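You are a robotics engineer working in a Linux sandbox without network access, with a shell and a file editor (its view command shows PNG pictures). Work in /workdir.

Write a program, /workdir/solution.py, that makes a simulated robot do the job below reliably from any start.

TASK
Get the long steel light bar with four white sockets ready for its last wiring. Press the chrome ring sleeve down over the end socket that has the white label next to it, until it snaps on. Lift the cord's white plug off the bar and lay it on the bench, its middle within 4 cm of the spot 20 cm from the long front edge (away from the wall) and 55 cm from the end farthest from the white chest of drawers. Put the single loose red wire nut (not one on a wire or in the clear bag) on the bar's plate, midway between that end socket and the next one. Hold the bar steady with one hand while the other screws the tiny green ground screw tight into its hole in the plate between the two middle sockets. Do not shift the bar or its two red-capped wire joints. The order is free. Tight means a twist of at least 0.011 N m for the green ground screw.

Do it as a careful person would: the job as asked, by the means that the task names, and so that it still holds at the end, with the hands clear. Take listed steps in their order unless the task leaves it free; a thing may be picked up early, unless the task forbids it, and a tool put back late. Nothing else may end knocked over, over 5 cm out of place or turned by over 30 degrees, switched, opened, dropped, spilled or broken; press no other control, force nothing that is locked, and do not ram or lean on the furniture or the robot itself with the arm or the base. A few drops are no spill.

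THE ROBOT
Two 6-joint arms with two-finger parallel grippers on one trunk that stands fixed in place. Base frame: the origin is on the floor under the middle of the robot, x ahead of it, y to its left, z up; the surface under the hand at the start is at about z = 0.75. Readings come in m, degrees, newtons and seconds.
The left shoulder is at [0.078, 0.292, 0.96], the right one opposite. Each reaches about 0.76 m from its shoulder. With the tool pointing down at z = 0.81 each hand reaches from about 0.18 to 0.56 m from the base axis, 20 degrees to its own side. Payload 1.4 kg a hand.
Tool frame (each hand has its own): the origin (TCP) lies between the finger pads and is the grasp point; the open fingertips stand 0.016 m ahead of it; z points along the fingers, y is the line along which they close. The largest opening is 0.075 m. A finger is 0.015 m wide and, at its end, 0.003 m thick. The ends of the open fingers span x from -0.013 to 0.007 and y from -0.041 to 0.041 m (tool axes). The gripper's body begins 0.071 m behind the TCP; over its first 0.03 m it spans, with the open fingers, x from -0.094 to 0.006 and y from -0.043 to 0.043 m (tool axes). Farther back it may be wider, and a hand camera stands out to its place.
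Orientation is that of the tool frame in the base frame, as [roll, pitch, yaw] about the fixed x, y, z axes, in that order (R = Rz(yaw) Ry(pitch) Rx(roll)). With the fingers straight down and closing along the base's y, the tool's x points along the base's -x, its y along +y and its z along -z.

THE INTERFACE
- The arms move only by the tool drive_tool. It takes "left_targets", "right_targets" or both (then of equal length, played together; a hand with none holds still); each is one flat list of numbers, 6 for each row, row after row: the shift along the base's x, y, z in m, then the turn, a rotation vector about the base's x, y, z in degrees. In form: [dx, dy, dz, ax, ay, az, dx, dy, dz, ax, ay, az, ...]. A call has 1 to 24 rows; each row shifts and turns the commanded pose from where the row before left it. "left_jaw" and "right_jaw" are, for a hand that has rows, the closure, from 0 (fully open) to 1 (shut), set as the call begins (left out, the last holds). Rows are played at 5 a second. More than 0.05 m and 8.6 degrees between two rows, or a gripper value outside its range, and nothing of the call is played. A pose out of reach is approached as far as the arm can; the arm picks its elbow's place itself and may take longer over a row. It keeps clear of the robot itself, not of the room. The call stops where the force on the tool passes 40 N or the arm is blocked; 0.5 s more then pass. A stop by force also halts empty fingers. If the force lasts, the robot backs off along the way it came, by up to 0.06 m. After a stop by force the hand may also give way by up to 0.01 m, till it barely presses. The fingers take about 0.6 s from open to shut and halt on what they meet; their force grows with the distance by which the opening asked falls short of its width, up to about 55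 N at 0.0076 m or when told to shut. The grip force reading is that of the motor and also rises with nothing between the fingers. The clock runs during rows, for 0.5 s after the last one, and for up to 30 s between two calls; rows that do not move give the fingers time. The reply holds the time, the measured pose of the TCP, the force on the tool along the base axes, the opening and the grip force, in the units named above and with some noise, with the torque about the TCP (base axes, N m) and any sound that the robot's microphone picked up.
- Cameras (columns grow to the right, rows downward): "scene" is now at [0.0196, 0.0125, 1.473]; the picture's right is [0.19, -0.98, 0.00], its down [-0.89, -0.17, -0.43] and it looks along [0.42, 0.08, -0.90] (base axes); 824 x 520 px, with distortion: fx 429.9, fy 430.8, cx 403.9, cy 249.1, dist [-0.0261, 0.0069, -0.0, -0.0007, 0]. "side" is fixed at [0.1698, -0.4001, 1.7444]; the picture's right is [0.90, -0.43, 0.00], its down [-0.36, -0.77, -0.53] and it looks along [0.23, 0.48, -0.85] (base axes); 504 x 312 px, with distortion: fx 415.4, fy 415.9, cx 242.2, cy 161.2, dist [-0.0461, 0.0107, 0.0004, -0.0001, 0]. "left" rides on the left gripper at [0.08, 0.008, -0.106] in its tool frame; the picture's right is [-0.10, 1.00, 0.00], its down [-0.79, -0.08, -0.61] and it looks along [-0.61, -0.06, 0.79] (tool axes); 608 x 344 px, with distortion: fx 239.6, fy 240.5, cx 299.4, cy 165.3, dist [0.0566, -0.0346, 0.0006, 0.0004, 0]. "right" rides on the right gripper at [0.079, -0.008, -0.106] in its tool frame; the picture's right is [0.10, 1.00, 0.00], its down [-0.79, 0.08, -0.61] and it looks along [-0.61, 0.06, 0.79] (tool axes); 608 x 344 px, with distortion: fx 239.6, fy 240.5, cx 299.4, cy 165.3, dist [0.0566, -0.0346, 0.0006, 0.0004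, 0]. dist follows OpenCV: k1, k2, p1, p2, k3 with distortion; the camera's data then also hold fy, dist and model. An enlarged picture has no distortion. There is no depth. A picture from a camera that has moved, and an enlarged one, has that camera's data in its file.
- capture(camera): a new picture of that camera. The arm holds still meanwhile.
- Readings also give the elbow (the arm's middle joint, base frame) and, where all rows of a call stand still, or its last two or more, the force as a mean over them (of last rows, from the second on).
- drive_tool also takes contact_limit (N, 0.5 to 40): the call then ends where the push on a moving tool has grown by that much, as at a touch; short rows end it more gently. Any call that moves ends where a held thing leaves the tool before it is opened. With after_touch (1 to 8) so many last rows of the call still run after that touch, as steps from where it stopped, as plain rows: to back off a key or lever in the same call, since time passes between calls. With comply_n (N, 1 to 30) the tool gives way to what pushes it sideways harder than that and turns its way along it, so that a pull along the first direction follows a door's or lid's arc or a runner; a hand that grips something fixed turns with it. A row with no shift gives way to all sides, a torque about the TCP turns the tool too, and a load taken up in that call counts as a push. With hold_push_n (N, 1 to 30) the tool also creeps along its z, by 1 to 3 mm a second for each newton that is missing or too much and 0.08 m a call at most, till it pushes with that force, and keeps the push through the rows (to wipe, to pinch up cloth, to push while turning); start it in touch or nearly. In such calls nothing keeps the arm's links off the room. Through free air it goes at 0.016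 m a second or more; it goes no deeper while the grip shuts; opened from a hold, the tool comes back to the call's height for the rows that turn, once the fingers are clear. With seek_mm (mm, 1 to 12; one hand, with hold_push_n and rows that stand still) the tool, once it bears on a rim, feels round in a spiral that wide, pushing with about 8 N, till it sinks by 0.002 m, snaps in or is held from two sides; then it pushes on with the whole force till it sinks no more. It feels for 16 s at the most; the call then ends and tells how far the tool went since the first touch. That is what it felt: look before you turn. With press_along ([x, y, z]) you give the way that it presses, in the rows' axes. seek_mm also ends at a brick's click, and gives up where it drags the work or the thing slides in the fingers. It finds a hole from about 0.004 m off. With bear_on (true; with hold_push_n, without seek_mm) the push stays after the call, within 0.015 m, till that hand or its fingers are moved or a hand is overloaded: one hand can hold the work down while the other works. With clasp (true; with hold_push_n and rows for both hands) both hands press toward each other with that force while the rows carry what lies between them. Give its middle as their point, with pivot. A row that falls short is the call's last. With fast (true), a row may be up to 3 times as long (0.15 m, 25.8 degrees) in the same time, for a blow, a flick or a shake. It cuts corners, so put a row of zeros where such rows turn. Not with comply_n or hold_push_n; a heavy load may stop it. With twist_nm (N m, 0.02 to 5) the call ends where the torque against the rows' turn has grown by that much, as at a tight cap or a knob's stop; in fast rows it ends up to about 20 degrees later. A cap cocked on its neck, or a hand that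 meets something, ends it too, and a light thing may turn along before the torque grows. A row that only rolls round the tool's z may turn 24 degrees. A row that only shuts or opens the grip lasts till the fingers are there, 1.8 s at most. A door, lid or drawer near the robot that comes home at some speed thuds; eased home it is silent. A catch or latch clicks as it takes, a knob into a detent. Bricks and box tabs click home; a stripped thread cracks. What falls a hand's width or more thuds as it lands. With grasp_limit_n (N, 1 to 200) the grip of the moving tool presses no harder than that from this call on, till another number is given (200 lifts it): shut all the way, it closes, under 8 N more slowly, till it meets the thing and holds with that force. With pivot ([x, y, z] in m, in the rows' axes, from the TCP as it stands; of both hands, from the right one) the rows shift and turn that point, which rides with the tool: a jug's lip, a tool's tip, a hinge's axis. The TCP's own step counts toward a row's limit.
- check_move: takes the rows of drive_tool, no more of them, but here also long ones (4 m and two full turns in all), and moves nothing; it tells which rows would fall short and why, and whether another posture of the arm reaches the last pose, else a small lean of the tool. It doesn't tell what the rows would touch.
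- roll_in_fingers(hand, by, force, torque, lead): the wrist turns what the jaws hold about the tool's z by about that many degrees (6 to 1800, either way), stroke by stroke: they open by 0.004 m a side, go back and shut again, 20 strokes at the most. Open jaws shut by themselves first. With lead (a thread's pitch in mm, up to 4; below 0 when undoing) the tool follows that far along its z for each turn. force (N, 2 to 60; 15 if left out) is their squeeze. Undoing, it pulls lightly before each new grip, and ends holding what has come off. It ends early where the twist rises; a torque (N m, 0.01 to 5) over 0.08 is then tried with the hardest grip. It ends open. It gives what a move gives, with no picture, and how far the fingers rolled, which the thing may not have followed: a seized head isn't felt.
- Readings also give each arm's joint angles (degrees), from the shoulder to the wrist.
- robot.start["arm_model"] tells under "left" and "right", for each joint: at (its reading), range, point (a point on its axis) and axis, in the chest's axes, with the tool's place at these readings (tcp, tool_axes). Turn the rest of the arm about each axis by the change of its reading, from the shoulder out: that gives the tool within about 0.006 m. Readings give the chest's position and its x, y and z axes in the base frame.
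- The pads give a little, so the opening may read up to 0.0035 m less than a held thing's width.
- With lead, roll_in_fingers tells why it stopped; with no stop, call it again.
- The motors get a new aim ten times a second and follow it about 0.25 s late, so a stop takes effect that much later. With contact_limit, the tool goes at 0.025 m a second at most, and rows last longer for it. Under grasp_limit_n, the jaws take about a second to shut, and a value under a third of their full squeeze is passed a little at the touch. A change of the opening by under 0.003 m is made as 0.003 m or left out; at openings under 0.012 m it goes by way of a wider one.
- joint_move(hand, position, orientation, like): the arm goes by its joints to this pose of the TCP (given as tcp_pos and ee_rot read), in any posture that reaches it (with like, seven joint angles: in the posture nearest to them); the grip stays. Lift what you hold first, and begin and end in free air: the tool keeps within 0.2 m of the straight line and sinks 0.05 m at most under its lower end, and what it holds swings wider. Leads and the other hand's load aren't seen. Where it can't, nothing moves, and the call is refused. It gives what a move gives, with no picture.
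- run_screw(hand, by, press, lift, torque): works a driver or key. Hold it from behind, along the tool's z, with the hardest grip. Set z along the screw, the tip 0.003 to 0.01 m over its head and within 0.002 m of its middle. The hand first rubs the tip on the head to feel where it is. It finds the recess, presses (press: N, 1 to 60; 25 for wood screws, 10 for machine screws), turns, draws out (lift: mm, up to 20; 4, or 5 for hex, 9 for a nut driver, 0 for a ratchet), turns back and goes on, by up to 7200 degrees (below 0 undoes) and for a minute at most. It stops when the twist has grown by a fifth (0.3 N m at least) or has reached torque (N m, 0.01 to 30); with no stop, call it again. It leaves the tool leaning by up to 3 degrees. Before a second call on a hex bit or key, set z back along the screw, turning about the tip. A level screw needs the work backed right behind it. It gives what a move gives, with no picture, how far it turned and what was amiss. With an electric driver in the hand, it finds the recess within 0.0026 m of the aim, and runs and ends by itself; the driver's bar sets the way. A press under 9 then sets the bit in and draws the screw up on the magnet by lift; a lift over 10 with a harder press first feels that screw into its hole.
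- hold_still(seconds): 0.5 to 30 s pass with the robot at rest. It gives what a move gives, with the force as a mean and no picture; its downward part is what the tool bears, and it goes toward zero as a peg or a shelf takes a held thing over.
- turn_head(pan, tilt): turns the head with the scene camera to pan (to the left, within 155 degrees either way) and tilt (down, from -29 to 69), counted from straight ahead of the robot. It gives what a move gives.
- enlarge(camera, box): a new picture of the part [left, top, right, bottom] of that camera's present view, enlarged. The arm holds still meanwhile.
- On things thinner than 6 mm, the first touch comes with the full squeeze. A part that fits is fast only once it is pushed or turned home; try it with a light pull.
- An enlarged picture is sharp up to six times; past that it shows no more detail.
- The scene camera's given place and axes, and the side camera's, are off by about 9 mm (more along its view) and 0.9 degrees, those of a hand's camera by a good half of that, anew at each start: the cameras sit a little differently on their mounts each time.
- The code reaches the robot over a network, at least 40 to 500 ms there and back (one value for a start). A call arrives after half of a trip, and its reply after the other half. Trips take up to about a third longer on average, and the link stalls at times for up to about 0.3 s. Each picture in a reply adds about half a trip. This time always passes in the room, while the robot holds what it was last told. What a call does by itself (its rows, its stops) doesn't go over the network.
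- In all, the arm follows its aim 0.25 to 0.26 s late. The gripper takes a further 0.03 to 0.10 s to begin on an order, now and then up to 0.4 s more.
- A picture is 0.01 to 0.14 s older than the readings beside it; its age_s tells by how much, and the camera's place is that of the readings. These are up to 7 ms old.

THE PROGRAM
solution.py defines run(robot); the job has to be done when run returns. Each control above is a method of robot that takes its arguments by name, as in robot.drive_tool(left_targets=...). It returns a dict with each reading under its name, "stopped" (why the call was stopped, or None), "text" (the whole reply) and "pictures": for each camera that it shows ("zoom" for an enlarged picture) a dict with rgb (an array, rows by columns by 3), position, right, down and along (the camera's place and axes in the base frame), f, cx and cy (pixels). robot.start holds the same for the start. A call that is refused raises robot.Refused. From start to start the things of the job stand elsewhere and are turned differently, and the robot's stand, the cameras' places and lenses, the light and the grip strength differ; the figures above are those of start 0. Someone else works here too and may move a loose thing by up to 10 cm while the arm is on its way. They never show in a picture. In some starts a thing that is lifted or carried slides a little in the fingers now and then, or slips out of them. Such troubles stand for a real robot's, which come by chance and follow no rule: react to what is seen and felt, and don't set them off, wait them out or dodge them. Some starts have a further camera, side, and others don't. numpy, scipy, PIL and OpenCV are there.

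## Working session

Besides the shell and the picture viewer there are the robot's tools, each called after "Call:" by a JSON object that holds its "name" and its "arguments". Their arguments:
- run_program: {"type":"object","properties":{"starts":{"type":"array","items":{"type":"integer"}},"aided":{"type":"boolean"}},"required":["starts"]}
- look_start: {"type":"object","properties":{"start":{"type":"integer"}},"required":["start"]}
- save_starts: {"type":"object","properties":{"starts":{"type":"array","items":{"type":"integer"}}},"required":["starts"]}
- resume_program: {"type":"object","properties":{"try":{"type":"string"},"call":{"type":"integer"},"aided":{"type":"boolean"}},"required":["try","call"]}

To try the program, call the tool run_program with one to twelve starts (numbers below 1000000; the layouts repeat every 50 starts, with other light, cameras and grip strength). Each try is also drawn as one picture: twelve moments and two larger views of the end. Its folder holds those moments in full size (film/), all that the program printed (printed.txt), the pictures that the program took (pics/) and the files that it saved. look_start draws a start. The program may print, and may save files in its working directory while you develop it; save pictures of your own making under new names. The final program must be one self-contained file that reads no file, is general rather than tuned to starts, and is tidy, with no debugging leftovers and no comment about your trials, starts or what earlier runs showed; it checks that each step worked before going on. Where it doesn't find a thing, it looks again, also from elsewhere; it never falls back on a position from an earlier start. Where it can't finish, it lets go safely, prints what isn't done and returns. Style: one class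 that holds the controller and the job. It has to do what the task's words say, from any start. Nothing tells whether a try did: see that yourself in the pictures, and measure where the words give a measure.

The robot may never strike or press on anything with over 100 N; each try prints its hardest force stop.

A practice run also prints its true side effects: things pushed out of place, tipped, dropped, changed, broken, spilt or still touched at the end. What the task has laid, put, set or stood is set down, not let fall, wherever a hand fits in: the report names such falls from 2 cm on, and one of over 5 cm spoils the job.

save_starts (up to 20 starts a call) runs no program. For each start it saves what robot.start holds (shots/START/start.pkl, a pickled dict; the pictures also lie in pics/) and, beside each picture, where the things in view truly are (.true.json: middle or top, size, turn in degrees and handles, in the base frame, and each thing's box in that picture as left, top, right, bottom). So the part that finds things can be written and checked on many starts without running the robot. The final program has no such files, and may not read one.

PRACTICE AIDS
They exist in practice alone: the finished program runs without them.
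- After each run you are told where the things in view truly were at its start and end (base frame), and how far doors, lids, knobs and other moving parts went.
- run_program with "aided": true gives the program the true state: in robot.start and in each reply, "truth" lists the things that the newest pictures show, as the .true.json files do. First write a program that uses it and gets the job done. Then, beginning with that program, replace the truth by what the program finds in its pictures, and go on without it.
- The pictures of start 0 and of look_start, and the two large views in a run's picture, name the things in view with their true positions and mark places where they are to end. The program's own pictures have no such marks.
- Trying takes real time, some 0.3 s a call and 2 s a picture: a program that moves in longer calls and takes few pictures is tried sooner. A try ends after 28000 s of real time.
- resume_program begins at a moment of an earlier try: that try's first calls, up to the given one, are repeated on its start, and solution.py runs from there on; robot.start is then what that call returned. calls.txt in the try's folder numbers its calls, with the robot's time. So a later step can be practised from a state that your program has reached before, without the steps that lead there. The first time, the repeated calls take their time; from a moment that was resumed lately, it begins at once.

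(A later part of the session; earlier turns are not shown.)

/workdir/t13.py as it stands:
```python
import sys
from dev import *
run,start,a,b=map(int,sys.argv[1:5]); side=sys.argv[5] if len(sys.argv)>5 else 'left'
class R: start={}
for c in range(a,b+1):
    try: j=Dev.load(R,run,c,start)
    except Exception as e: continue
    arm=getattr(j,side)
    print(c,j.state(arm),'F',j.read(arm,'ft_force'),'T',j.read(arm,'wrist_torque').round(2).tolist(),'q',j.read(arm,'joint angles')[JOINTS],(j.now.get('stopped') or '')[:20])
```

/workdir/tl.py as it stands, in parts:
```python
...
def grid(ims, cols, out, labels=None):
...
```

View /workdir/runs/047_start45/film.png

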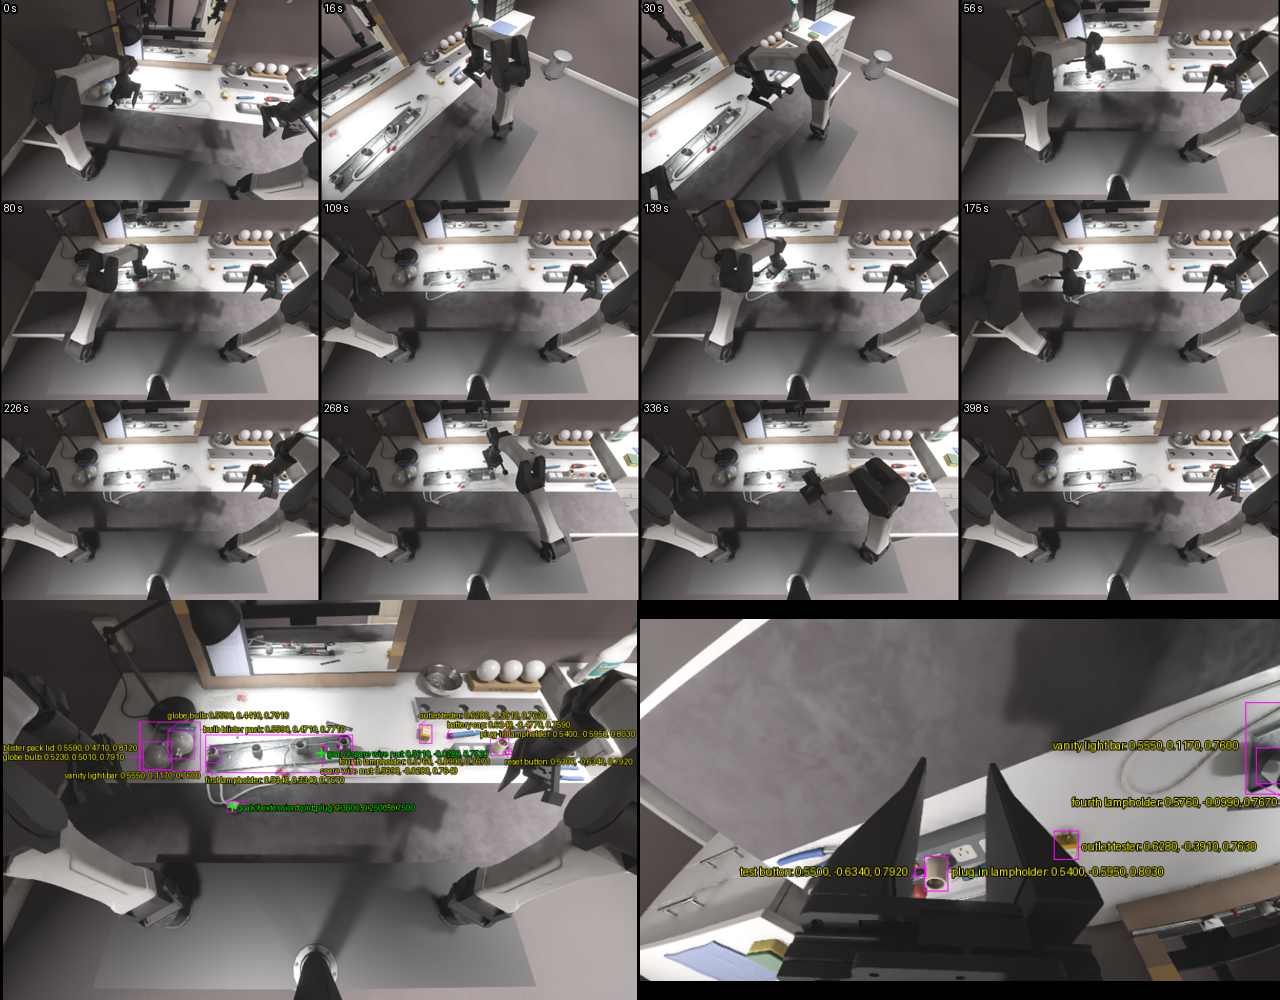

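```bash
cd /workdir; ls runs/047_start45/pics | sed -n 1,200p | grep -v json | tr '\n' ' '; sed -n 92,112p runs/047_start45/calls.txt | cut -c1-150; grep -h "< calibrate" runs/047_start*/log.txt | cut -c1-120; cat tl.py | head -60
```

```text
000_left.png 000_right.png 000_scene.png 000_side.png 003_scene.png 004_zoom.png 007_scene.png 009_scene.png 014_scene.png 018_scene.png 023_zoom.png 024_left.png 027_zoom.png 031_left.png 032_zoom.png 036_left.png 037_zoom.png 042_left.png 043_zoom.png 069_zoom.png 073_left.png 074_zoom.png 079_left.png 080_zoom.png 093_left.png 114_zoom.png 117_zoom.png 119_zoom.png 124_zoom.png 126_zoom.png 129_zoom.png 133_zoom.png 136_zoom.png 138_zoom.png 139_right.png 142_zoom.png 145_right.png 146_zoom.png 151_right.png 152_zoom.png 157_right.png 158_zoom.png 170_right.png 171_zoom.png 178_right.png 197_right.png 198_zoom.png 201_zoom.png 205_right.png 206_zoom.png 210_right.png 211_zoom.png 222_right.png 253_zoom.png 92 179.9 s enlarge
93 188.3 s drive_tool
94 188.4 s enlarge
95 190.7 s drive_tool
96 190.8 s enlarge
97 192.5 s drive_tool
98 196.7 s drive_tool
99 201.7 s drive_tool
100 201.8 s enlarge
101 204.2 s drive_tool
102 204.3 s enlarge
103 206.0 s drive_tool
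104 209.5 s drive_tool
105 209.7 s enlarge
106 211.5 s drive_tool
107 213.1 s drive_tool
108 213.2 s enlarge
109 214.9 s drive_tool
110 218.2 s drive_tool
111 218.3 s enlarge
112 220.5 s drive_tool
< calibrate @9-12 None L tip [-87.5 -25.4 109.7] yaw 72 lean 22 w 75.0 Fz 1.6 
< calibrate @83-86 None R tip [ 65.2 -25.5 112.1] yaw 100 lean 23 w 75.0 Fz -1.0 
< calibrate @10-13 None L tip [-65.1 -38.2 116.9] yaw 81 lean 25 w 75.1 Fz 0.4 
< calibrate @78-81 None R tip [ 89.5 -36.6 112.9] yaw 101 lean 24 w 75.1 Fz -0.6 
< calibrate @10-13 None L tip [-105.7  -31.6  116. ] yaw 75 lean 27 w 75.0 Fz 0.6 
< calibrate @91-94 None R tip [ 63.2 -35.  115.7] yaw 97 lean 27 w 75.0 Fz -0.9 
< calibrate @10-13 None L tip [-89.4 -27.6 115.4] yaw 80 lean 25 w 75.0 Fz 0.2 
< calibrate @89-92 None R tip [208.8 -19.7 109.2] yaw 108 lean 23 w 75.0 Fz 0.3 
< calibrate @10-13 None L tip [-111.   -17.2  116. ] yaw 73 lean 27 w 75.0 Fz 0.2 
< calibrate @85-88 None R tip [ 32.3 -15.  113.4] yaw 102 lean 23 w 75.0 Fz -0.9 
< calibrate @10-13 None L tip [-80.7 -22.4 115.2] yaw 76 lean 25 w 75.0 Fz -1.3 
< calibrate @84-87 None R tip [219.8 -27.2 109.4] yaw 105 lean 22 w 75.0 Fz 0.2 
< calibrate @10-13 None L tip [-78.9 -21.4 116.8] yaw 84 lean 27 w 75.0 Fz -0.3 
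< calibrate @89-92 None R tip [ 66.2 -17.8 115.8] yaw 99 lean 25 w 75.0 Fz -1.4 
< calibrate @17-20 None L tip [-78.5 -20.2 117.6] yaw 76 lean 26 w 75.0 Fz 1.0 
< calibrate @92-96 RAISED Failed("the right hand's camera can't be calibrated")
< calibrate @98-102 RAISED Failed("the right hand's camera can't be calibrated")
< calibrate @103-108 RAISED Failed("the right hand's camera can't be calibrated")
< calibrate @109-114 None R tip [150.9 -16.8 115.7] yaw 115 lean 23 w 75.0 Fz -2.0 
< calibrate @10-13 None L tip [-106.8  -21.7  111.7] yaw 76 lean 24 w 75.0 Fz -0.2 
< calibrate @91-94 None R tip [ 95.9 -14.4 106.1] yaw 94 lean 21 w 75.0 Fz 1.7 
< calibrate @9-12 None L tip [-66.5  -6.2 111.7] yaw 87 lean 23 w 75.1 Fz -1.1 
< calibrate @99-102 None R tip [228.2  -4.  111.2] yaw 107 lean 25 w 75.1 Fz 0.4 
import cv2, numpy as np, json, pickle, glob
def crop(path, box=None, s=3, out='v/a.png', interp=cv2.INTER_CUBIC):
    im=cv2.imread(path)
    if box: im=im[box[1]:box[3],box[0]:box[2]]
    im=cv2.resize(im,None,fx=s,fy=s,interpolation=interp)
    if out: cv2.imwrite(out,im)
    return im
def grid(ims, cols, out, labels=None):
    h=max(i.shape[0] for i in ims); w=max(i.shape[1] for i in ims)
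    rows=(len(ims)+cols-1)//cols
    g=np.zeros((rows*h,cols*w,3),np.uint8)
    for k,i in enumerate(ims):
        r,c=divmod(k,cols)
        if i.ndim==2: i=cv2.cvtColor(i,cv2.COLOR_GRAY2BGR)
        g[r*h:r*h+i.shape[0],c*w:c*w+i.shape[1]]=i
        if labels: cv2.putText(g,str(labels[k]),(c*w+4,r*h+16),cv2.FONT_HERSHEY_SIMPLEX,0.55,(0,255,255),1,cv2.LINE_AA)
    cv2.imwrite(out,g)
def plot(series, out=None, W=600, H=330, title='', lines=True):
    im=np.full((H,W,3),255,np.uint8)
    X=np.concatenate([np.asarray(s[0],float) for s in series]); Y=np.concatenate([np.asarray(s[1],float) for s in series])
    x0,x1,y0,y1=X.min(),X.max()+1e-9,Y.min(),Y.max()+1e-9
    f=lambda x,y:(int(55+(x-x0)/(x1-x0)*(W-70)),int(H-25-(y-y0)/(y1-y0)*(H-50)))
    for t in np.linspace(0,1,5):
        y=y0+t*(y1-y0); x=x0+t*(x1-x0)
        cv2.line(im,f(x0,y),f(x1,y),(220,220,220)); cv2.putText(im,f'{y:.3g}',(2,f(x0,y)[1]),0,0.4,(0,0,0))
        cv2.line(im,f(x,y0),f(x,y1),(220,220,220)); cv2.putText(im,f'{x:.3g}',(f(x,y0)[0]-15,H-5),0,0.4,(0,0,0))
    cols=[(200,0,0),(0,0,220),(0,150,0),(0,140,255),(160,0,160),(100,100,100)]
    for k,(xs,ys) in enumerate(series):
        P=[f(x,y) for x,y in zip(xs,ys)]
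        for i,p in enumerate(P):
            cv2.circle(im,p,2,cols[k%6],-1)
            if i and lines: cv2.line(im,P[i-1],p,cols[k%6],1,cv2.LINE_AA)
    cv2.putText(im,title,(60,15),0,0.5,(0,0,0))
    if out: cv2.imwrite(out,im)
    return im
def sheet(run,out='v/b.png',cols=3,sel=None,s=1.0,kinds=None):
    fs=sorted(f for f in glob.glob(f'{run}/pics/*.png') if '/000_' not in f and (kinds is None or any(k in f.split('/')[-1] for k in kinds)))
    if sel is not None: fs=fs[sel] if isinstance(sel,slice) else [fs[i] for i in sel]
    ims=[cv2.imread(f) for f in fs]
    ims=[cv2.resize(i,(int(608*s),int(i.shape[0]*608*s/i.shape[1])),interpolation=cv2.INTER_AREA) for i in ims]
    grid(ims,cols,out,[f.split('/')[-1][:-4] for f in fs]); return fs
def dsheet(run,out='v/a.png',cols=3,sel=None,s=1.0,pat='d*.jpg'):
    fs=sorted(glob.glob(f'{run}/{pat}'))
    if sel is not None: fs=fs[sel] if isinstance(sel,slice) else [fs[i] for i in sel]
    ims=[cv2.imread(f) for f in fs]
    ims=[cv2.resize(i,(int(608*s),int(i.shape[0]*608*s/i.shape[1])),interpolation=cv2.INTER_AREA) for i in ims]
    grid(ims,cols,out,[f.split('/')[-1][:-4] for f in fs]); return fs
def last(k=1): return sorted(glob.glob('/workdir/runs/*'))[-k]
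```

```bash
cd /workdir; python -c "
from tl import *
fs=[f'runs/047_start45/pics/{n}_zoom.png' for n in ('023','117','119','124','126','129','133','136','138')]
grid([cv2.resize(cv2.imread(f),(608,344)) for f in fs],3,'v/a.png',[f[-12:-4] for f in fs])"; sed -n 10,22p runs/047_start45/calls.txt; grep -n '!!' runs/047_start{45,8}/log.txt | cut -c1-250
```

```text
10 21.6 s drive_tool
11 23.2 s turn_head
12 23.3 s capture
13 27.2 s drive_tool
14 29.4 s turn_head
15 29.5 s capture
16 31.9 s turn_head
17 35.2 s drive_tool
18 38.7 s drive_tool
19 38.8 s enlarge
20 39.2 s capture
21 43.1 s drive_tool
22 43.2 s enlarge
runs/047_start45/log.txt:54:  !! call 85 stopped in row 1 (left hand): the force on the tool passed its limit at 40 N (the readings are from after the stop); the commanded pose is now the measured one | left joints allow a turn about the tool's z of:
runs/047_start45/log.txt:114:  !! call 161 None | right joints allow a turn about the tool's z of: [120.0, -120.0] | heard: snap | stops so far: 1, the hardest at 40 N
runs/047_start8/log.txt:49:  !! call 89 stopped in row 3 (left hand): the force on the tool passed its limit at 40 N (the readings are from after the stop); the commanded pose is now the measured one | left joints allow a turn about the tool's z of: 
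runs/047_start8/log.txt:258:  !! call 388 stopped in row 10 (left hand): the torque grew by the amount asked; the commanded pose is now the measured one | left joints allow a turn about the tool's z of: [130.0, -100.0] | stops so far: 1, the hardest 
runs/047_start8/log.txt:260:  !! call 390 stopped in row 3 (left hand): the torque grew by the amount asked; the commanded pose is now the measured one | left joints allow a turn about the tool's z of: [130.0, -110.0] | stops so far: 1, the hardest a
runs/047_start8/log.txt:300:  !! call 459 None | right joints allow a turn about the tool's z of: [110.0, -120.0] | heard: snap | stops so far: 1, the hardest at 40 N
```

View /workdir/v/a.png

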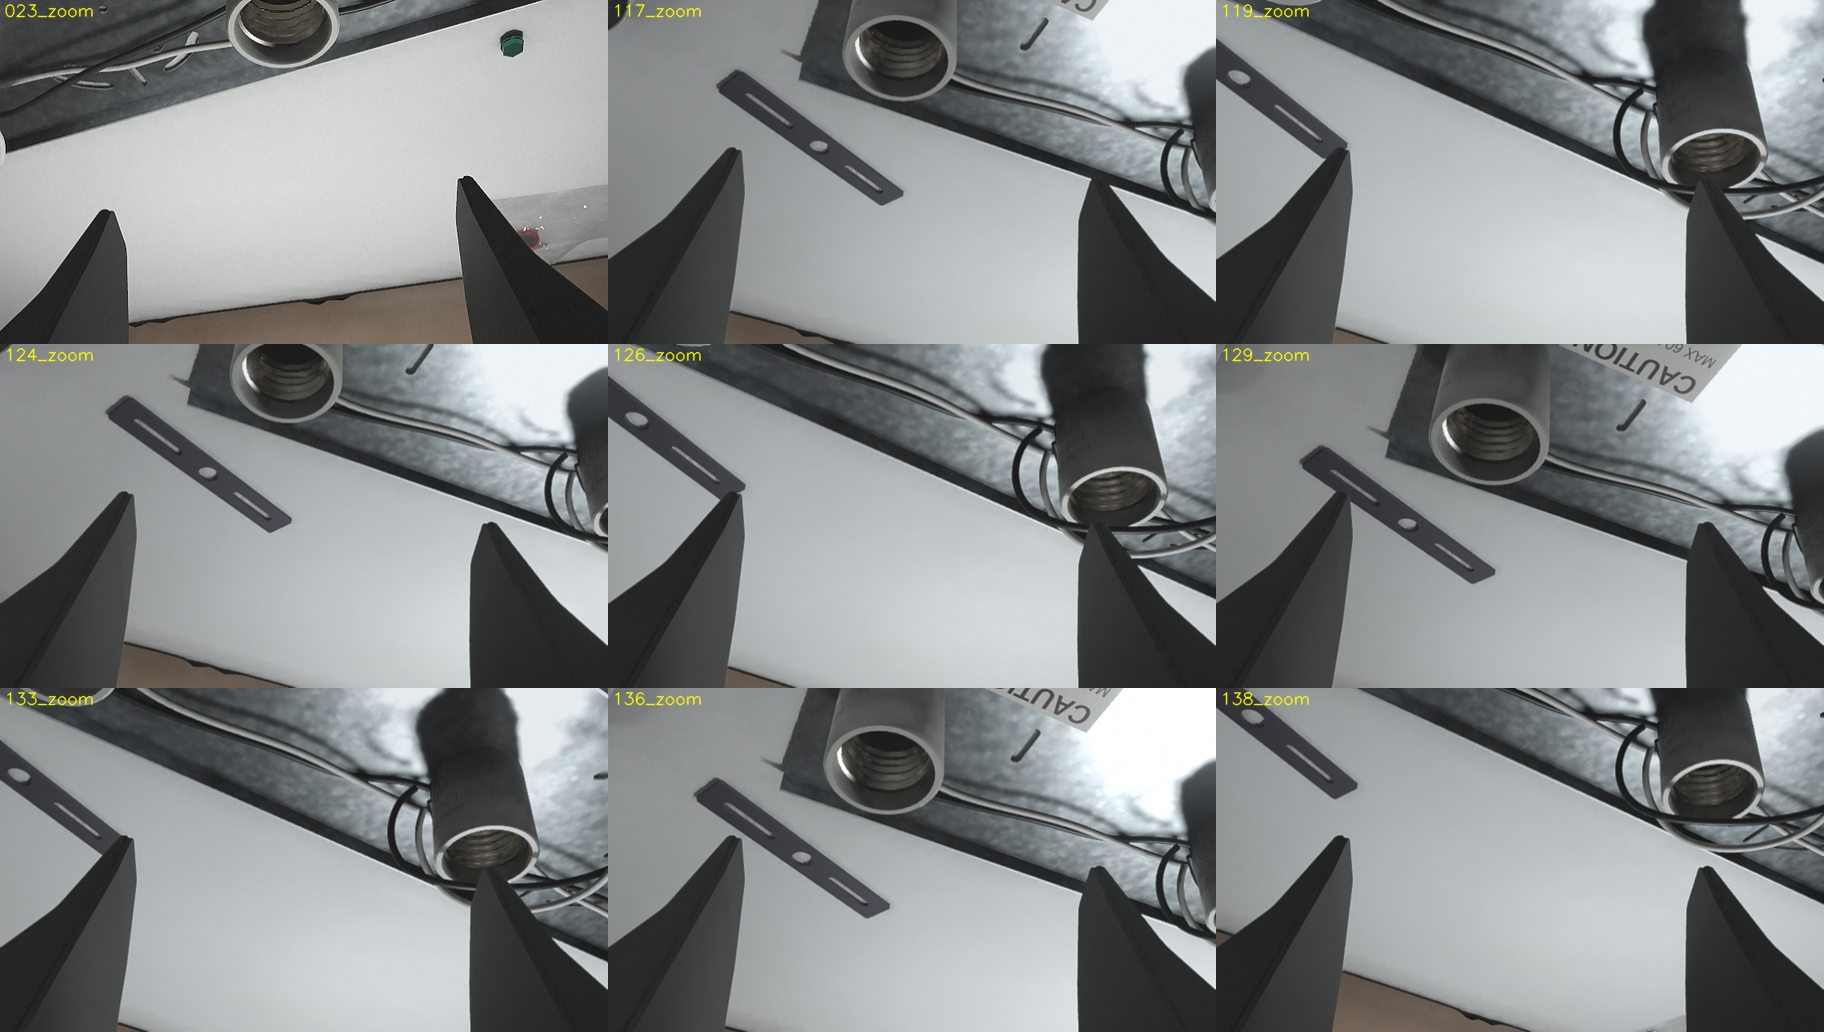

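```bash
cd /workdir; python t13.py 47 45 62 90 | cut -c1-200; python t13.py 47 8 78 94 | cut -c1-200
```

```text
62 L tip [-25.6 -18.   25.6] yaw 45 lean 8 w 32.3 Fz 1.6 F [0.5 0.2 1.6] T [-0.03, 0.09, -0.01] q [ 20.5  70.2  37.5  67.4  92.9 -16.2] 
63 L tip [-25.7 -17.9  25.5] yaw 45 lean 8 w 32.3 Fz 1.6 F [0.5 0.2 1.6] T [-0.03, 0.09, -0.01] q [ 20.5  70.2  37.5  67.4  92.9 -16.2] 
64 L tip [-25.7 -17.9  25.5] yaw 45 lean 8 w 32.3 Fz 1.6 F [0.5 0.2 1.6] T [-0.03, 0.09, -0.01] q [ 20.5  70.2  37.5  67.4  92.9 -16.2] 
65 L tip [-25.8 -18.6  13. ] yaw 45 lean 8 w 32.3 Fz 0.6 F [-4.8  1.6  0.6] T [-0.05, 0.0, -0.02] q [ 20.6  70.5  39.8  64.9  92.9 -16.2] 
66 L tip [-25.7 -19.1  10.1] yaw 45 lean 8 w 32.3 Fz 0.5 F [-1.4  0.8  0.5] T [-0.05, 0.06, -0.02] q [ 20.6  70.4  40.6  64.1  92.9 -16.1] 
67 L tip [-25.4 -19.4   7.2] yaw 45 lean 8 w 32.3 Fz 0.9 F [-5.9  2.4  0.9] T [-0.02, 0.05, -0.01] q [ 20.6  70.8  40.5  64.   92.9 -16.1] 
68 L tip [-25.6 -18.4   7. ] yaw 45 lean 8 w 23.1 Fz 1.3 F [-2.7  2.   1.3] T [-0.13, 0.0, -0.05] q [ 20.6  70.7  40.6  63.7  93.  -16.2] 
69 L tip [-28.4 -24.6  19.7] yaw 46 lean 7 w 22.9 Fz -2.9 F [-5.   1.  -2.9] T [-0.09, -0.04, -0.02] q [ 20.7  71.1  37.2  68.7  93.  -16.1] 
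70 L tip [-37.  -33.   44.6] yaw 41 lean 9 w 22.9 Fz -1.1 F [ 6.6 -2.3 -1.1] T [0.07, -0.01, 0.09] q [ 20.5  59.5  54.   60.7  92.7 -20.9] 
71 L tip [ -86.6 -102.2   41.4] yaw 20 lean 8 w 22.9 Fz -1.9 F [ 3.9 -1.6 -1.9] T [0.02, 0.03, 0.05] q [ 19.4  37.2  95.5  40.8  89.4 -43. ] 
72 L tip [-152.9 -187.    34.3] yaw -6 lean 8 w 22.9 Fz 0.7 F [ 2.7 -1.2  0.7] T [-0.01, 0.11, -0.02] q [ 14.7  16.4 130.2  27.2  84.6 -72.9] 
73 L tip [-149.4 -185.4   15. ] yaw -6 lean 9 w 22.9 Fz 0.5 F [-0.3  0.5  0.5] T [-0.04, 0.05, -0.04] q [ 15.3  19.5 132.1  21.1  84.8 -72.3] 
74 L tip [-145.8 -187.    19. ] yaw -6 lean 10 w 22.9 Fz 0.5 F [-0.3  0.5  0.5] T [-0.04, 0.05, -0.04] q [ 15.3  19.5 132.1  21.1  84.8 -72.3] 
75 L tip [-147.3 -186.5   15.6] yaw -6 lean 10 w 22.9 Fz 3.0 F [ 0.5 -1.7  3. ] T [-0.05, 0.08, 0.02] q [ 15.   20.1 132.3  20.3  84.8 -72.3] 
76 L tip [-148.6 -187.1   11.6] yaw -6 lean 10 w 22.9 Fz 1.3 F [ 0.4 -0.8  1.3] T [-0.02, 0.06, 0.0] q [ 14.8  20.6 132.8  19.2  84.9 -72.5] 
77 L tip [-149.8 -186.7    9.6] yaw -6 lean 10 w 22.9 Fz 1.9 F [-0.4 -1.   1.9] T [0.04, 0.07, -0.01] q [ 14.6  20.9 133.1  18.5  84.9 -72.8] 
78 L tip [-150.1 -186.7    8.5] yaw -6 lean 10 w 22.9 Fz 2.0 F [-0.3 -0.7  2. ] T [0.0, 0.04, 0.01] q [ 14.6  21.2 133.1  18.3  84.9 -72.8] 
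79 L tip [-150.6 -186.2    6.8] yaw -6 lean 10 w 22.9 Fz 1.9 F [-0.2 -0.5  1.9] T [0.03, 0.01, 0.02] q [ 14.5  21.5 133.2  17.8  84.9 -73. ] 
80 L tip [-150.6 -186.1    6.6] yaw -6 lean 10 w 22.7 Fz 5.7 F [-0.6 -0.6  5.7] T [-0.01, 0.09, -0.02] q [ 14.5  21.5 133.2  17.7  84.9 -73. ] 
81 L tip [-150.7 -185.8    6.4] yaw -6 lean 10 w 22.7 Fz 7.1 F [-2.6  0.   7.1] T [0.01, 0.11, -0.01] q [ 14.5  21.6 133.2  17.7  84.9 -73. ] 
82 L tip [-150.8 -185.6    6.4] yaw -6 lean 10 w 22.7 Fz 7.9 F [-1.4 -2.1  7.9] T [0.0, 0.15, 0.01] q [ 14.5  21.6 133.2  17.6  84.9 -73. ] 
83 L tip [-150.5 -185.3    6.4] yaw -6 lean 10 w 22.7 Fz 12.0 F [-2.6 -0.8 12. ] T [-0.01, 0.13, -0.03] q [ 14.5  21.6 133.2  17.5  85.  -73. ] 
84 L tip [-150.6 -185.     6.4] yaw -6 lean 10 w 22.7 Fz 13.7 F [-4.8 -0.4 13.7] T [-0.01, 0.09, -0.01] q [ 14.5  21.7 133.1  17.5  85.1 -73. ] 
85 L tip [-149.8 -182.6    6.1] yaw -6 lean 10 w 37.2 Fz 0.1 F [-0.5  0.4  0.1] T [-0.03, -0.09, 0.0] q [ 14.7  22.  132.7  17.5  85.5 -73.1] stopped in row 1 (le
86 L tip [-150.5 -184.1    6.4] yaw -6 lean 10 w 31.9 Fz -1.8 F [ 2.1 -0.9 -1.8] T [-0.02, -0.04, -0.02] q [ 14.6  21.8 133.   17.6  85.2 -73.1] 
87 L tip [-151.1 -186.7    8.8] yaw -6 lean 10 w 31.9 Fz -2.7 F [ 0.4  0.4 -2.7] T [0.01, -0.04, -0.02] q [ 14.6  21.2 132.9  18.6  85.2 -73. ] 
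88 L tip [-151.2 -186.4   11.6] yaw -6 lean 10 w 31.9 Fz -2.4 F [-0.2 -0.2 -2.4] T [-0.01, -0.03, -0.02] q [ 14.6  20.8 132.6  19.7  85.2 -73. ] 
89 L tip [-149.9 -179.7   66.4] yaw -7 lean 16 w 31.9 Fz -1.3 F [ 2.9 -0.6 -1.3] T [-0.05, -0.03, -0.02] q [ 14.6   8.2 134.1  24.   85.6 -73. ] 
90 L tip [-150.8 -182.7  116.4] yaw -6 lean 0 w 31.9 Fz -1.0 F [-4.2  2.1 -1. ] T [-0.06, -0.03, -0.02] q [ 16.   15.4 110.7  56.2  87.8 -72.6] 
78 L tip [-176.2 -211.1    8.9] yaw -6 lean 7 w 22.3 Fz 14.2 F [-3.9 -0.3 14.2] T [-0.01, 0.27, 0.0] q [ 15.2  17.1 141.   13.   89.2 -76. ] 
79 L tip [-176.1 -210.8    8.3] yaw -6 lean 7 w 22.3 Fz 14.4 F [-5.4 -0.2 14.4] T [0.01, 0.33, -0.01] q [ 15.3  17.2 141.   12.9  89.4 -75.8] 
80 L tip [-176.1 -210.5    8. ] yaw -5 lean 7 w 22.3 Fz 19.0 F [-4.9  0.  19. ] T [-0.06, 0.37, 0.0] q [ 15.4  17.4 140.8  12.9  89.6 -75.7] 
81 L tip [-176.1 -210.3    7.9] yaw -5 lean 7 w 22.3 Fz 21.0 F [-3.5  0.1 21. ] T [-0.04, 0.45, 0.01] q [ 15.6  17.5 140.8  12.8  90.  -75.4] 
82 L tip [-176.2 -210.3    7.8] yaw -5 lean 7 w 22.3 Fz 22.0 F [-3.9 -0.8 22. ] T [-0.06, 0.47, 0.0] q [ 15.7  17.5 140.9  12.7  90.1 -75.3] 
83 L tip [-176.2 -210.4    7.6] yaw -5 lean 7 w 22.3 Fz 26.0 F [-5.1 -0.7 26. ] T [-0.09, 0.46, -0.03] q [ 16.   17.7 140.9  12.5  90.7 -74.9] 
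84 L tip [-176.2 -210.4    7.5] yaw -5 lean 7 w 22.3 Fz 27.4 F [-5.6 -1.4 27.4] T [-0.11, 0.56, 0.02] q [ 16.1  17.7 140.9  12.4  90.7 -74.9] 
85 L tip [-176.3 -210.6    7.6] yaw -5 lean 7 w 22.3 Fz 30.4 F [-5.1 -1.4 30.4] T [-0.09, 0.59, 0.05] q [ 16.5  17.8 141.   12.2  91.3 -74.5] 
86 L tip [-176.5 -210.9    6.4] yaw -5 lean 7 w 22.3 Fz 30.5 F [-4.6 -2.  30.5] T [-0.1, 0.59, 0.01] q [ 16.5  18.  141.1  12.1  91.3 -74.5] 
87 L tip [-177.2 -212.4    4.8] yaw -5 lean 7 w 22.3 Fz 32.9 F [-6.3 -1.7 32.9] T [-0.23, 0.59, -0.02] q [ 16.8  18.4 141.2  11.8  91.8 -74.2] 
88 L tip [-177.3 -212.4    4.5] yaw -5 lean 7 w 22.3 Fz 36.4 F [-8.4 -2.1 36.4] T [-0.22, 0.6, 0.01] q [ 16.8  18.5 141.2  11.8  91.8 -74.3] 
89 L tip [-180.5 -214.7    9.2] yaw -5 lean 6 w 22.3 Fz 6.0 F [-1.2 -0.3  6. ] T [-0.05, 0.16, 0.01] q [ 17.1  17.7 140.8  13.9  92.9 -74. ] stopped in row 3 (le
90 L tip [-180.2 -214.3    9.5] yaw -5 lean 6 w 22.3 Fz 5.6 F [-1.3  0.3  5.6] T [-0.02, 0.18, -0.04] q [ 17.1  17.7 140.8  13.8  92.8 -74. ] 
91 L tip [-179.3 -208.6   11.1] yaw -5 lean 8 w 42.3 Fz 0.8 F [ 0.8 -0.5  0.8] T [0.04, -0.08, -0.01] q [ 17.2  17.6 140.6  13.1  93.4 -74.1] 
92 L tip [-178.7 -208.7   10.9] yaw -5 lean 8 w 42.3 Fz 2.8 F [ 0.6 -0.1  2.8] T [-0.05, 0.07, -0.02] q [ 17.2  17.6 140.6  13.   93.3 -74.1] 
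93 L tip [-177.5 -210.2   11.3] yaw -5 lean 7 w 42.3 Fz -2.0 F [ 3.5 -0.6 -2. ] T [0.06, -0.03, -0.02] q [ 17.1  17.3 140.7  13.3  92.6 -74.1] 
94 L tip [-178.6 -211.9   14.1] yaw -5 lean 7 w 42.3 Fz -1.2 F [ 1.4 -0.4 -1.2] T [0.03, -0.06, 0.0] q [ 17.   16.5 140.7  14.3  92.5 -74.1] 
```

```bash
cd /workdir; for s in 34 46; do sed -n '/> set_on_hole/,/> tighten_screw/p' runs/047_start$s/log.txt | grep -v "fit#" | cut -c1-180; done; python t13.py 47 34 196 214 | cut -c1-200;  python t13.py 47 34 196 214 right | cut -c1-200
```

```text
> set_on_hole @174 
  locate#39 left  194 0.59 tw [-0.   0.3 -0.4] [0.  0.1 0. ] tip [-25.3  -8.4  15.7] 1.4
< lower @175-189  L tip [-26.5  -9.9   8.9] yaw 120 lean 26 w 7.6 Fz 0.5 miss [-0.6  0.4 -0.6]
  locate#40 left  192 0.59 tw [0.6 0.8 0.1] [ 0.  -0.   0.1] tip [-25.8 -10.5   8.8] 1.3
< lower @190-199  L tip [-26.2 -10.    6.5] yaw 120 lean 26 w 7.6 Fz 0.9 miss [-0.7  0.  -0.3]
< nudge @199-200 None L tip [-26.4  -9.9   6.1] yaw 120 lean 26 w 7.6 Fz 3.1 
< nudge @200-201 None L tip [-26.3  -9.7   6. ] yaw 120 lean 26 w 7.6 Fz 4.8 
< nudge @201-202 None L tip [-26.   -9.9   6.2] yaw 120 lean 26 w 7.6 Fz 2.3 
< touch_down @199-202  L tip [-26.   -9.9   6.2] yaw 120 lean 26 w 7.6 Fz 2.3 touch tip [-26.2 -10.    6.5]
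  locate#41 left  194 0.59 tw [ 0.1  0.1 -0.6] [-0.  0.  0.] tip [-25.9 -10.    6.8] 1.4
< set_on_hole @174-203 None L tip [-25.9 -10.    6.8] yaw 120 lean 26 w 7.6 Fz 2.3 plate_error 0.8 point [-23.9 -13.4   2.3]
< turn_screw @203-204 None L tip [-21.6  -8.9   6.6] yaw 58 lean 26 w 7.4 Fz 3.7 ([-24, -12, 5], -106.0, 1)
> thread_holds @204 
< nudge @204-205 None L tip [-21.8  -8.8   6.8] yaw 58 lean 26 w 7.1 Fz 2.5 
< nudge @205-206 None L tip [-21.6  -8.9   7. ] yaw 58 lean 26 w 6.9 Fz -0.1 
< nudge @206-207 None L tip [-21.7  -8.9   7.4] yaw 58 lean 26 w 6.7 Fz -2.4 
< nudge @207-208 None L tip [-22.3 -10.9   7.7] yaw 58 lean 25 w 6.7 Fz -1.9 
< nudge @208-209 None L tip [-22.3 -11.2   8. ] yaw 58 lean 25 w 6.7 Fz -2.9 
< nudge @209-210 None L tip [-23.8 -14.4   8.1] yaw 58 lean 24 w 6.7 Fz -4.9 
< nudge @210-211 None L tip [-23.7 -14.2   7.2] yaw 58 lean 24 w 6.7 Fz 0.2 
< thread_holds @204-211 True L tip [-23.7 -14.2   7.2] yaw 58 lean 24 w 6.7 Fz 0.2 ([-25, -18, 5], -86.0, 3)
< start_screw @104-211 None L tip [-23.7 -14.2   7.2] yaw 58 lean 24 w 6.7 Fz 0.2 
> tighten_screw @211 
> set_on_hole @167 
  locate#38 left  193 0.59 tw [-0.9  0.9 -0.4] [-0.   0.1  0. ] tip [-25.4  -9.9  12.7] 1.6
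< lower @168-183  L tip [-24.3  -8.3  10.2] yaw 120 lean 25 w 6.6 Fz -0.2 miss [ 1.5 -1.3  1.2]
  locate#39 left  191 0.59 tw [ 0.1  0.4 -0.5] [ 0.  -0.   0.1] tip [-24.   -8.4  10.8] 1.7
< lower @184-199  L tip [-26.3 -10.3   6.7] yaw 120 lean 25 w 6.5 Fz 2.0 miss [-0.7  0.4  0.4]
< nudge @199-200 None L tip [-26.1 -10.6   6.5] yaw 120 lean 25 w 6.5 Fz 1.7 
< nudge @200-201 None L tip [-25.9 -10.7   6.1] yaw 120 lean 25 w 6.5 Fz 3.4 
< nudge @201-202 None L tip [-26.3 -10.5   6.2] yaw 120 lean 25 w 6.5 Fz 3.0 
< touch_down @199-202  L tip [-26.3 -10.5   6.2] yaw 120 lean 25 w 6.5 Fz 3.0 touch tip [-26.3 -10.3   6.7]
  locate#40 left  177 0.55 tw [ 0.2  0.9 -0. ] [0.  0.  0.1] tip [-25.4 -10.8   6.2] 1.5
< set_on_hole @167-203 None L tip [-25.4 -10.8   6.2] yaw 120 lean 25 w 6.5 Fz 3.0 plate_error 0.7 point [-23.6 -13.9   2.2]
< turn_screw @203-204 None L tip [-21.8  -9.6   5.9] yaw 58 lean 26 w 6.5 Fz 2.3 ([-24, -13, 5], -87.0, 0)
> thread_holds @204 
< nudge @204-205 None L tip [-21.6  -9.7   6. ] yaw 58 lean 26 w 6.5 Fz 1.0 
< nudge @205-206 None L tip [-21.6  -9.7   6.3] yaw 58 lean 26 w 6.5 Fz -0.2 
< nudge @206-207 None L tip [-21.7  -9.9   6.6] yaw 58 lean 26 w 6.5 Fz -0.9 
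< nudge @207-208 None L tip [-22.1  -9.9   6.9] yaw 58 lean 26 w 6.5 Fz -2.4 
< nudge @208-209 None L tip [-22.  -10.6   7.1] yaw 58 lean 25 w 6.5 Fz -3.5 
< nudge @209-210 None L tip [-23.  -13.3   7.5] yaw 58 lean 25 w 6.5 Fz -4.7 
< nudge @210-211 None L tip [-23.1 -13.6   6.6] yaw 58 lean 25 w 6.5 Fz -0.5 
< thread_holds @204-211 True L tip [-23.1 -13.6   6.6] yaw 58 lean 25 w 6.5 Fz -0.5 ([-25, -17, 5], -86.0, 4)
< start_screw @107-211 None L tip [-23.1 -13.6   6.6] yaw 58 lean 25 w 6.5 Fz -0.5 
> tighten_screw @211 
196 L tip [-25.6 -10.    8.2] yaw 120 lean 26 w 7.6 Fz 1.1 F [-4.2  1.3  1.1] T [-0.06, 0.02, 0.0] q [ 21.9  54.4  72.8  37.3 112.1  57.4] 
197 L tip [-26.   -9.8   8.2] yaw 120 lean 26 w 7.6 Fz 1.2 F [-2.7  1.3  1.2] T [-0.02, 0.05, 0.04] q [ 21.8  54.4  72.8  37.2 112.1  57.4] 
198 L tip [-25.9  -9.7   7.4] yaw 120 lean 26 w 7.6 Fz 1.2 F [-3.   1.1  1.2] T [-0.04, -0.02, 0.02] q [ 21.8  54.5  72.8  37.2 112.1  57.4] 
199 L tip [-26.2 -10.    6.5] yaw 120 lean 26 w 7.6 Fz 0.9 F [-6.   2.2  0.9] T [-0.02, -0.01, 0.02] q [ 21.8  54.7  72.6  37.3 112.1  57.4] 
200 L tip [-26.4  -9.9   6.1] yaw 120 lean 26 w 7.6 Fz 3.1 F [-4.3  1.5  3.1] T [-0.08, -0.03, 0.0] q [ 21.8  54.7  72.6  37.3 112.1  57.3] 
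201 L tip [-26.3  -9.7   6. ] yaw 120 lean 26 w 7.6 Fz 4.8 F [-0.7  0.   4.8] T [0.03, 0.11, 0.01] q [ 21.8  54.7  72.7  37.2 112.1  57.3] 
202 L tip [-26.   -9.9   6.2] yaw 120 lean 26 w 7.6 Fz 2.3 F [-1.5  0.2  2.3] T [-0.03, 0.03, 0.02] q [ 21.9  54.7  72.6  37.3 112.1  57.3] 
203 L tip [-25.9 -10.    6.8] yaw 120 lean 26 w 7.6 Fz 2.3 F [-1.5  0.2  2.3] T [-0.03, 0.03, 0.02] q [ 21.9  54.7  72.6  37.3 112.1  57.3] 
204 L tip [-21.6  -8.9   6.6] yaw 58 lean 26 w 7.4 Fz 3.7 F [-3.1  1.8  3.7] T [0.04, 0.05, 0.06] q [17.9 49.6 83.9 20.4 87.2 -4.9] 
205 L tip [-21.8  -8.8   6.8] yaw 58 lean 26 w 7.1 Fz 2.5 F [-2.4 -0.6  2.5] T [0.1, -0.02, 0.04] q [17.9 49.5 83.9 20.4 87.2 -5. ] 
206 L tip [-21.6  -8.9   7. ] yaw 58 lean 26 w 6.9 Fz -0.1 F [-2.7 -0.7 -0.1] T [0.05, 0.03, 0.09] q [17.9 49.5 83.9 20.5 87.1 -5.2] 
207 L tip [-21.7  -8.9   7.4] yaw 58 lean 26 w 6.7 Fz -2.4 F [-2.5 -0.5 -2.4] T [0.01, -0.01, 0.03] q [17.9 49.5 83.8 20.6 87.1 -5.2] 
208 L tip [-22.3 -10.9   7.7] yaw 58 lean 25 w 6.7 Fz -1.9 F [-3.6 -0.4 -1.9] T [0.02, -0.06, 0.06] q [17.9 49.5 83.6 21.4 87.  -5.2] 
209 L tip [-22.3 -11.2   8. ] yaw 58 lean 25 w 6.7 Fz -2.9 F [-0.5 -0.2 -2.9] T [-0.03, -0.09, 0.09] q [17.9 49.4 83.6 21.5 87.  -5.2] 
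210 L tip [-23.8 -14.4   8.1] yaw 58 lean 24 w 6.7 Fz -4.9 F [ 0.5  0.6 -4.9] T [-0.04, -0.06, 0.03] q [17.9 49.4 83.4 22.7 86.9 -5.2] 
211 L tip [-23.7 -14.2   7.2] yaw 58 lean 24 w 6.7 Fz 0.2 F [ 0.4 -0.6  0.2] T [0.07, 0.1, 0.02] q [17.9 49.5 83.4 22.6 86.9 -5.2] 
212 L tip [-23.8 -14.2   7.5] yaw 58 lean 24 w 6.7 Fz -0.5 F [-0.8 -1.3 -0.5] T [0.04, 0.02, 0.06] q [17.9 49.5 83.4 22.6 86.9 -5.2] 
213 L tip [-23.8 -14.1   7.5] yaw 58 lean 24 w 16.6 Fz -0.5 F [-0.9 -0.2 -0.5] T [0.07, 0.07, 0.01] q [17.9 49.5 83.4 22.6 86.9 -5.2] 
214 L tip [-23.8 -14.1  11.3] yaw 58 lean 24 w 16.6 Fz -2.1 F [ 0.6 -0.1 -2.1] T [0.0, -0.03, 0.03] q [17.9 49.1 83.2 23.2 86.9 -5.2] 
196 R tip [184.9 -51.3   4.4] yaw -0 lean 0 w 1.8 Fz 1.2 F [ 0.8 -0.7  1.2] T [-0.04, -0.02, -0.01] q [ 22.2  61.4  59.2  56.1  88.4 105.6] 
197 R tip [184.9 -51.3   4.4] yaw -0 lean 0 w 1.8 Fz 1.1 F [0.6 0.2 1.1] T [-0.05, -0.03, -0.01] q [ 22.2  61.4  59.2  56.1  88.4 105.6] 
198 R tip [184.9 -51.3   4.4] yaw -0 lean 0 w 1.8 Fz 1.7 F [ 0.6 -0.4  1.7] T [-0.02, 0.03, -0.02] q [ 22.2  61.4  59.2  56.1  88.4 105.6] 
199 R tip [184.9 -51.3   4.4] yaw -0 lean 0 w 1.8 Fz 0.6 F [-0.1  0.   0.6] T [-0.02, 0.04, -0.03] q [ 22.2  61.4  59.2  56.1  88.4 105.6] 
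200 R tip [184.9 -51.3   4.4] yaw -0 lean 0 w 1.8 Fz 0.5 F [-0.3  0.   0.5] T [-0.03, 0.05, -0.02] q [ 22.2  61.4  59.2  56.1  88.4 105.6] 
201 R tip [184.9 -51.2   4.3] yaw -0 lean 0 w 1.8 Fz 1.0 F [-0.7 -0.4  1. ] T [-0.04, 0.05, 0.0] q [ 22.2  61.4  59.2  56.1  88.4 105.6] 
202 R tip [184.9 -51.3   4.4] yaw -0 lean 0 w 1.8 Fz 1.1 F [-0.3 -0.4  1.1] T [-0.01, -0.01, -0.01] q [ 22.2  61.4  59.2  56.1  88.4 105.6] 
203 R tip [184.9 -51.3   4.4] yaw -0 lean 0 w 1.8 Fz 1.1 F [-0.3 -0.4  1.1] T [-0.01, -0.01, -0.01] q [ 22.2  61.4  59.2  56.1  88.4 105.6] 
204 R tip [184.9 -51.3   4.4] yaw -0 lean 0 w 1.8 Fz 0.5 F [-0.2 -0.3  0.5] T [-0.01, -0.04, -0.01] q [ 22.2  61.4  59.2  56.1  88.4 105.6] 
205 R tip [184.9 -51.3   4.4] yaw -0 lean 0 w 1.8 Fz 0.5 F [-0.8 -0.5  0.5] T [-0.03, -0.04, -0.01] q [ 22.2  61.4  59.2  56.1  88.4 105.6] 
206 R tip [184.9 -51.3   4.4] yaw -0 lean 0 w 1.8 Fz 1.8 F [0.4 0.1 1.8] T [-0.06, -0.08, -0.06] q [ 22.2  61.4  59.2  56.1  88.4 105.6] 
207 R tip [184.9 -51.3   4.4] yaw -0 lean 0 w 1.8 Fz 1.3 F [-0.6 -0.5  1.3] T [-0.04, -0.07, -0.05] q [ 22.2  61.4  59.2  56.1  88.4 105.6] 
208 R tip [184.6 -51.8   4.4] yaw -0 lean 0 w 1.8 Fz 1.0 F [ 0.1 -0.8  1. ] T [-0.09, 0.05, 0.06] q [ 22.2  61.4  59.2  56.2  88.3 105.4] 
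209 R tip [184.5 -52.    4.6] yaw 0 lean 1 w 1.8 Fz 1.1 F [-0.4 -1.1  1.1] T [-0.07, -0.04, 0.04] q [ 22.2  61.4  59.2  56.2  88.3 105.4] 
210 R tip [184.4 -52.9   4.3] yaw 0 lean 1 w 1.8 Fz 1.6 F [0.5 0.2 1.6] T [-0.01, -0.04, 0.08] q [ 22.3  61.4  59.2  56.3  88.3 105. ] 
211 R tip [184.3 -52.9   4.3] yaw 0 lean 1 w 1.8 Fz 0.4 F [-1.  -0.5  0.4] T [-0.01, 0.03, 0.13] q [ 22.3  61.4  59.2  56.2  88.3 105. ] 
212 R tip [184.3 -52.9   4.3] yaw 0 lean 1 w 1.8 Fz 0.1 F [0.6 0.9 0.1] T [-0.02, 0.0, 0.07] q [ 22.3  61.4  59.2  56.3  88.3 105. ] 
213 R tip [184.3 -52.9   4.3] yaw 0 lean 1 w 1.8 Fz 1.4 F [-0.2 -0.4  1.4] T [-0.01, 0.04, 0.12] q [ 22.3  61.4  59.2  56.3  88.3 105. ] 
214 R tip [184.3 -52.9   4.2] yaw 0 lean 1 w 1.8 Fz 1.4 F [ 0.5 -0.8  1.4] T [0.01, -0.03, 0.09] q [ 22.3  61.4  59.2  56.3  88.3 105. ] 
```

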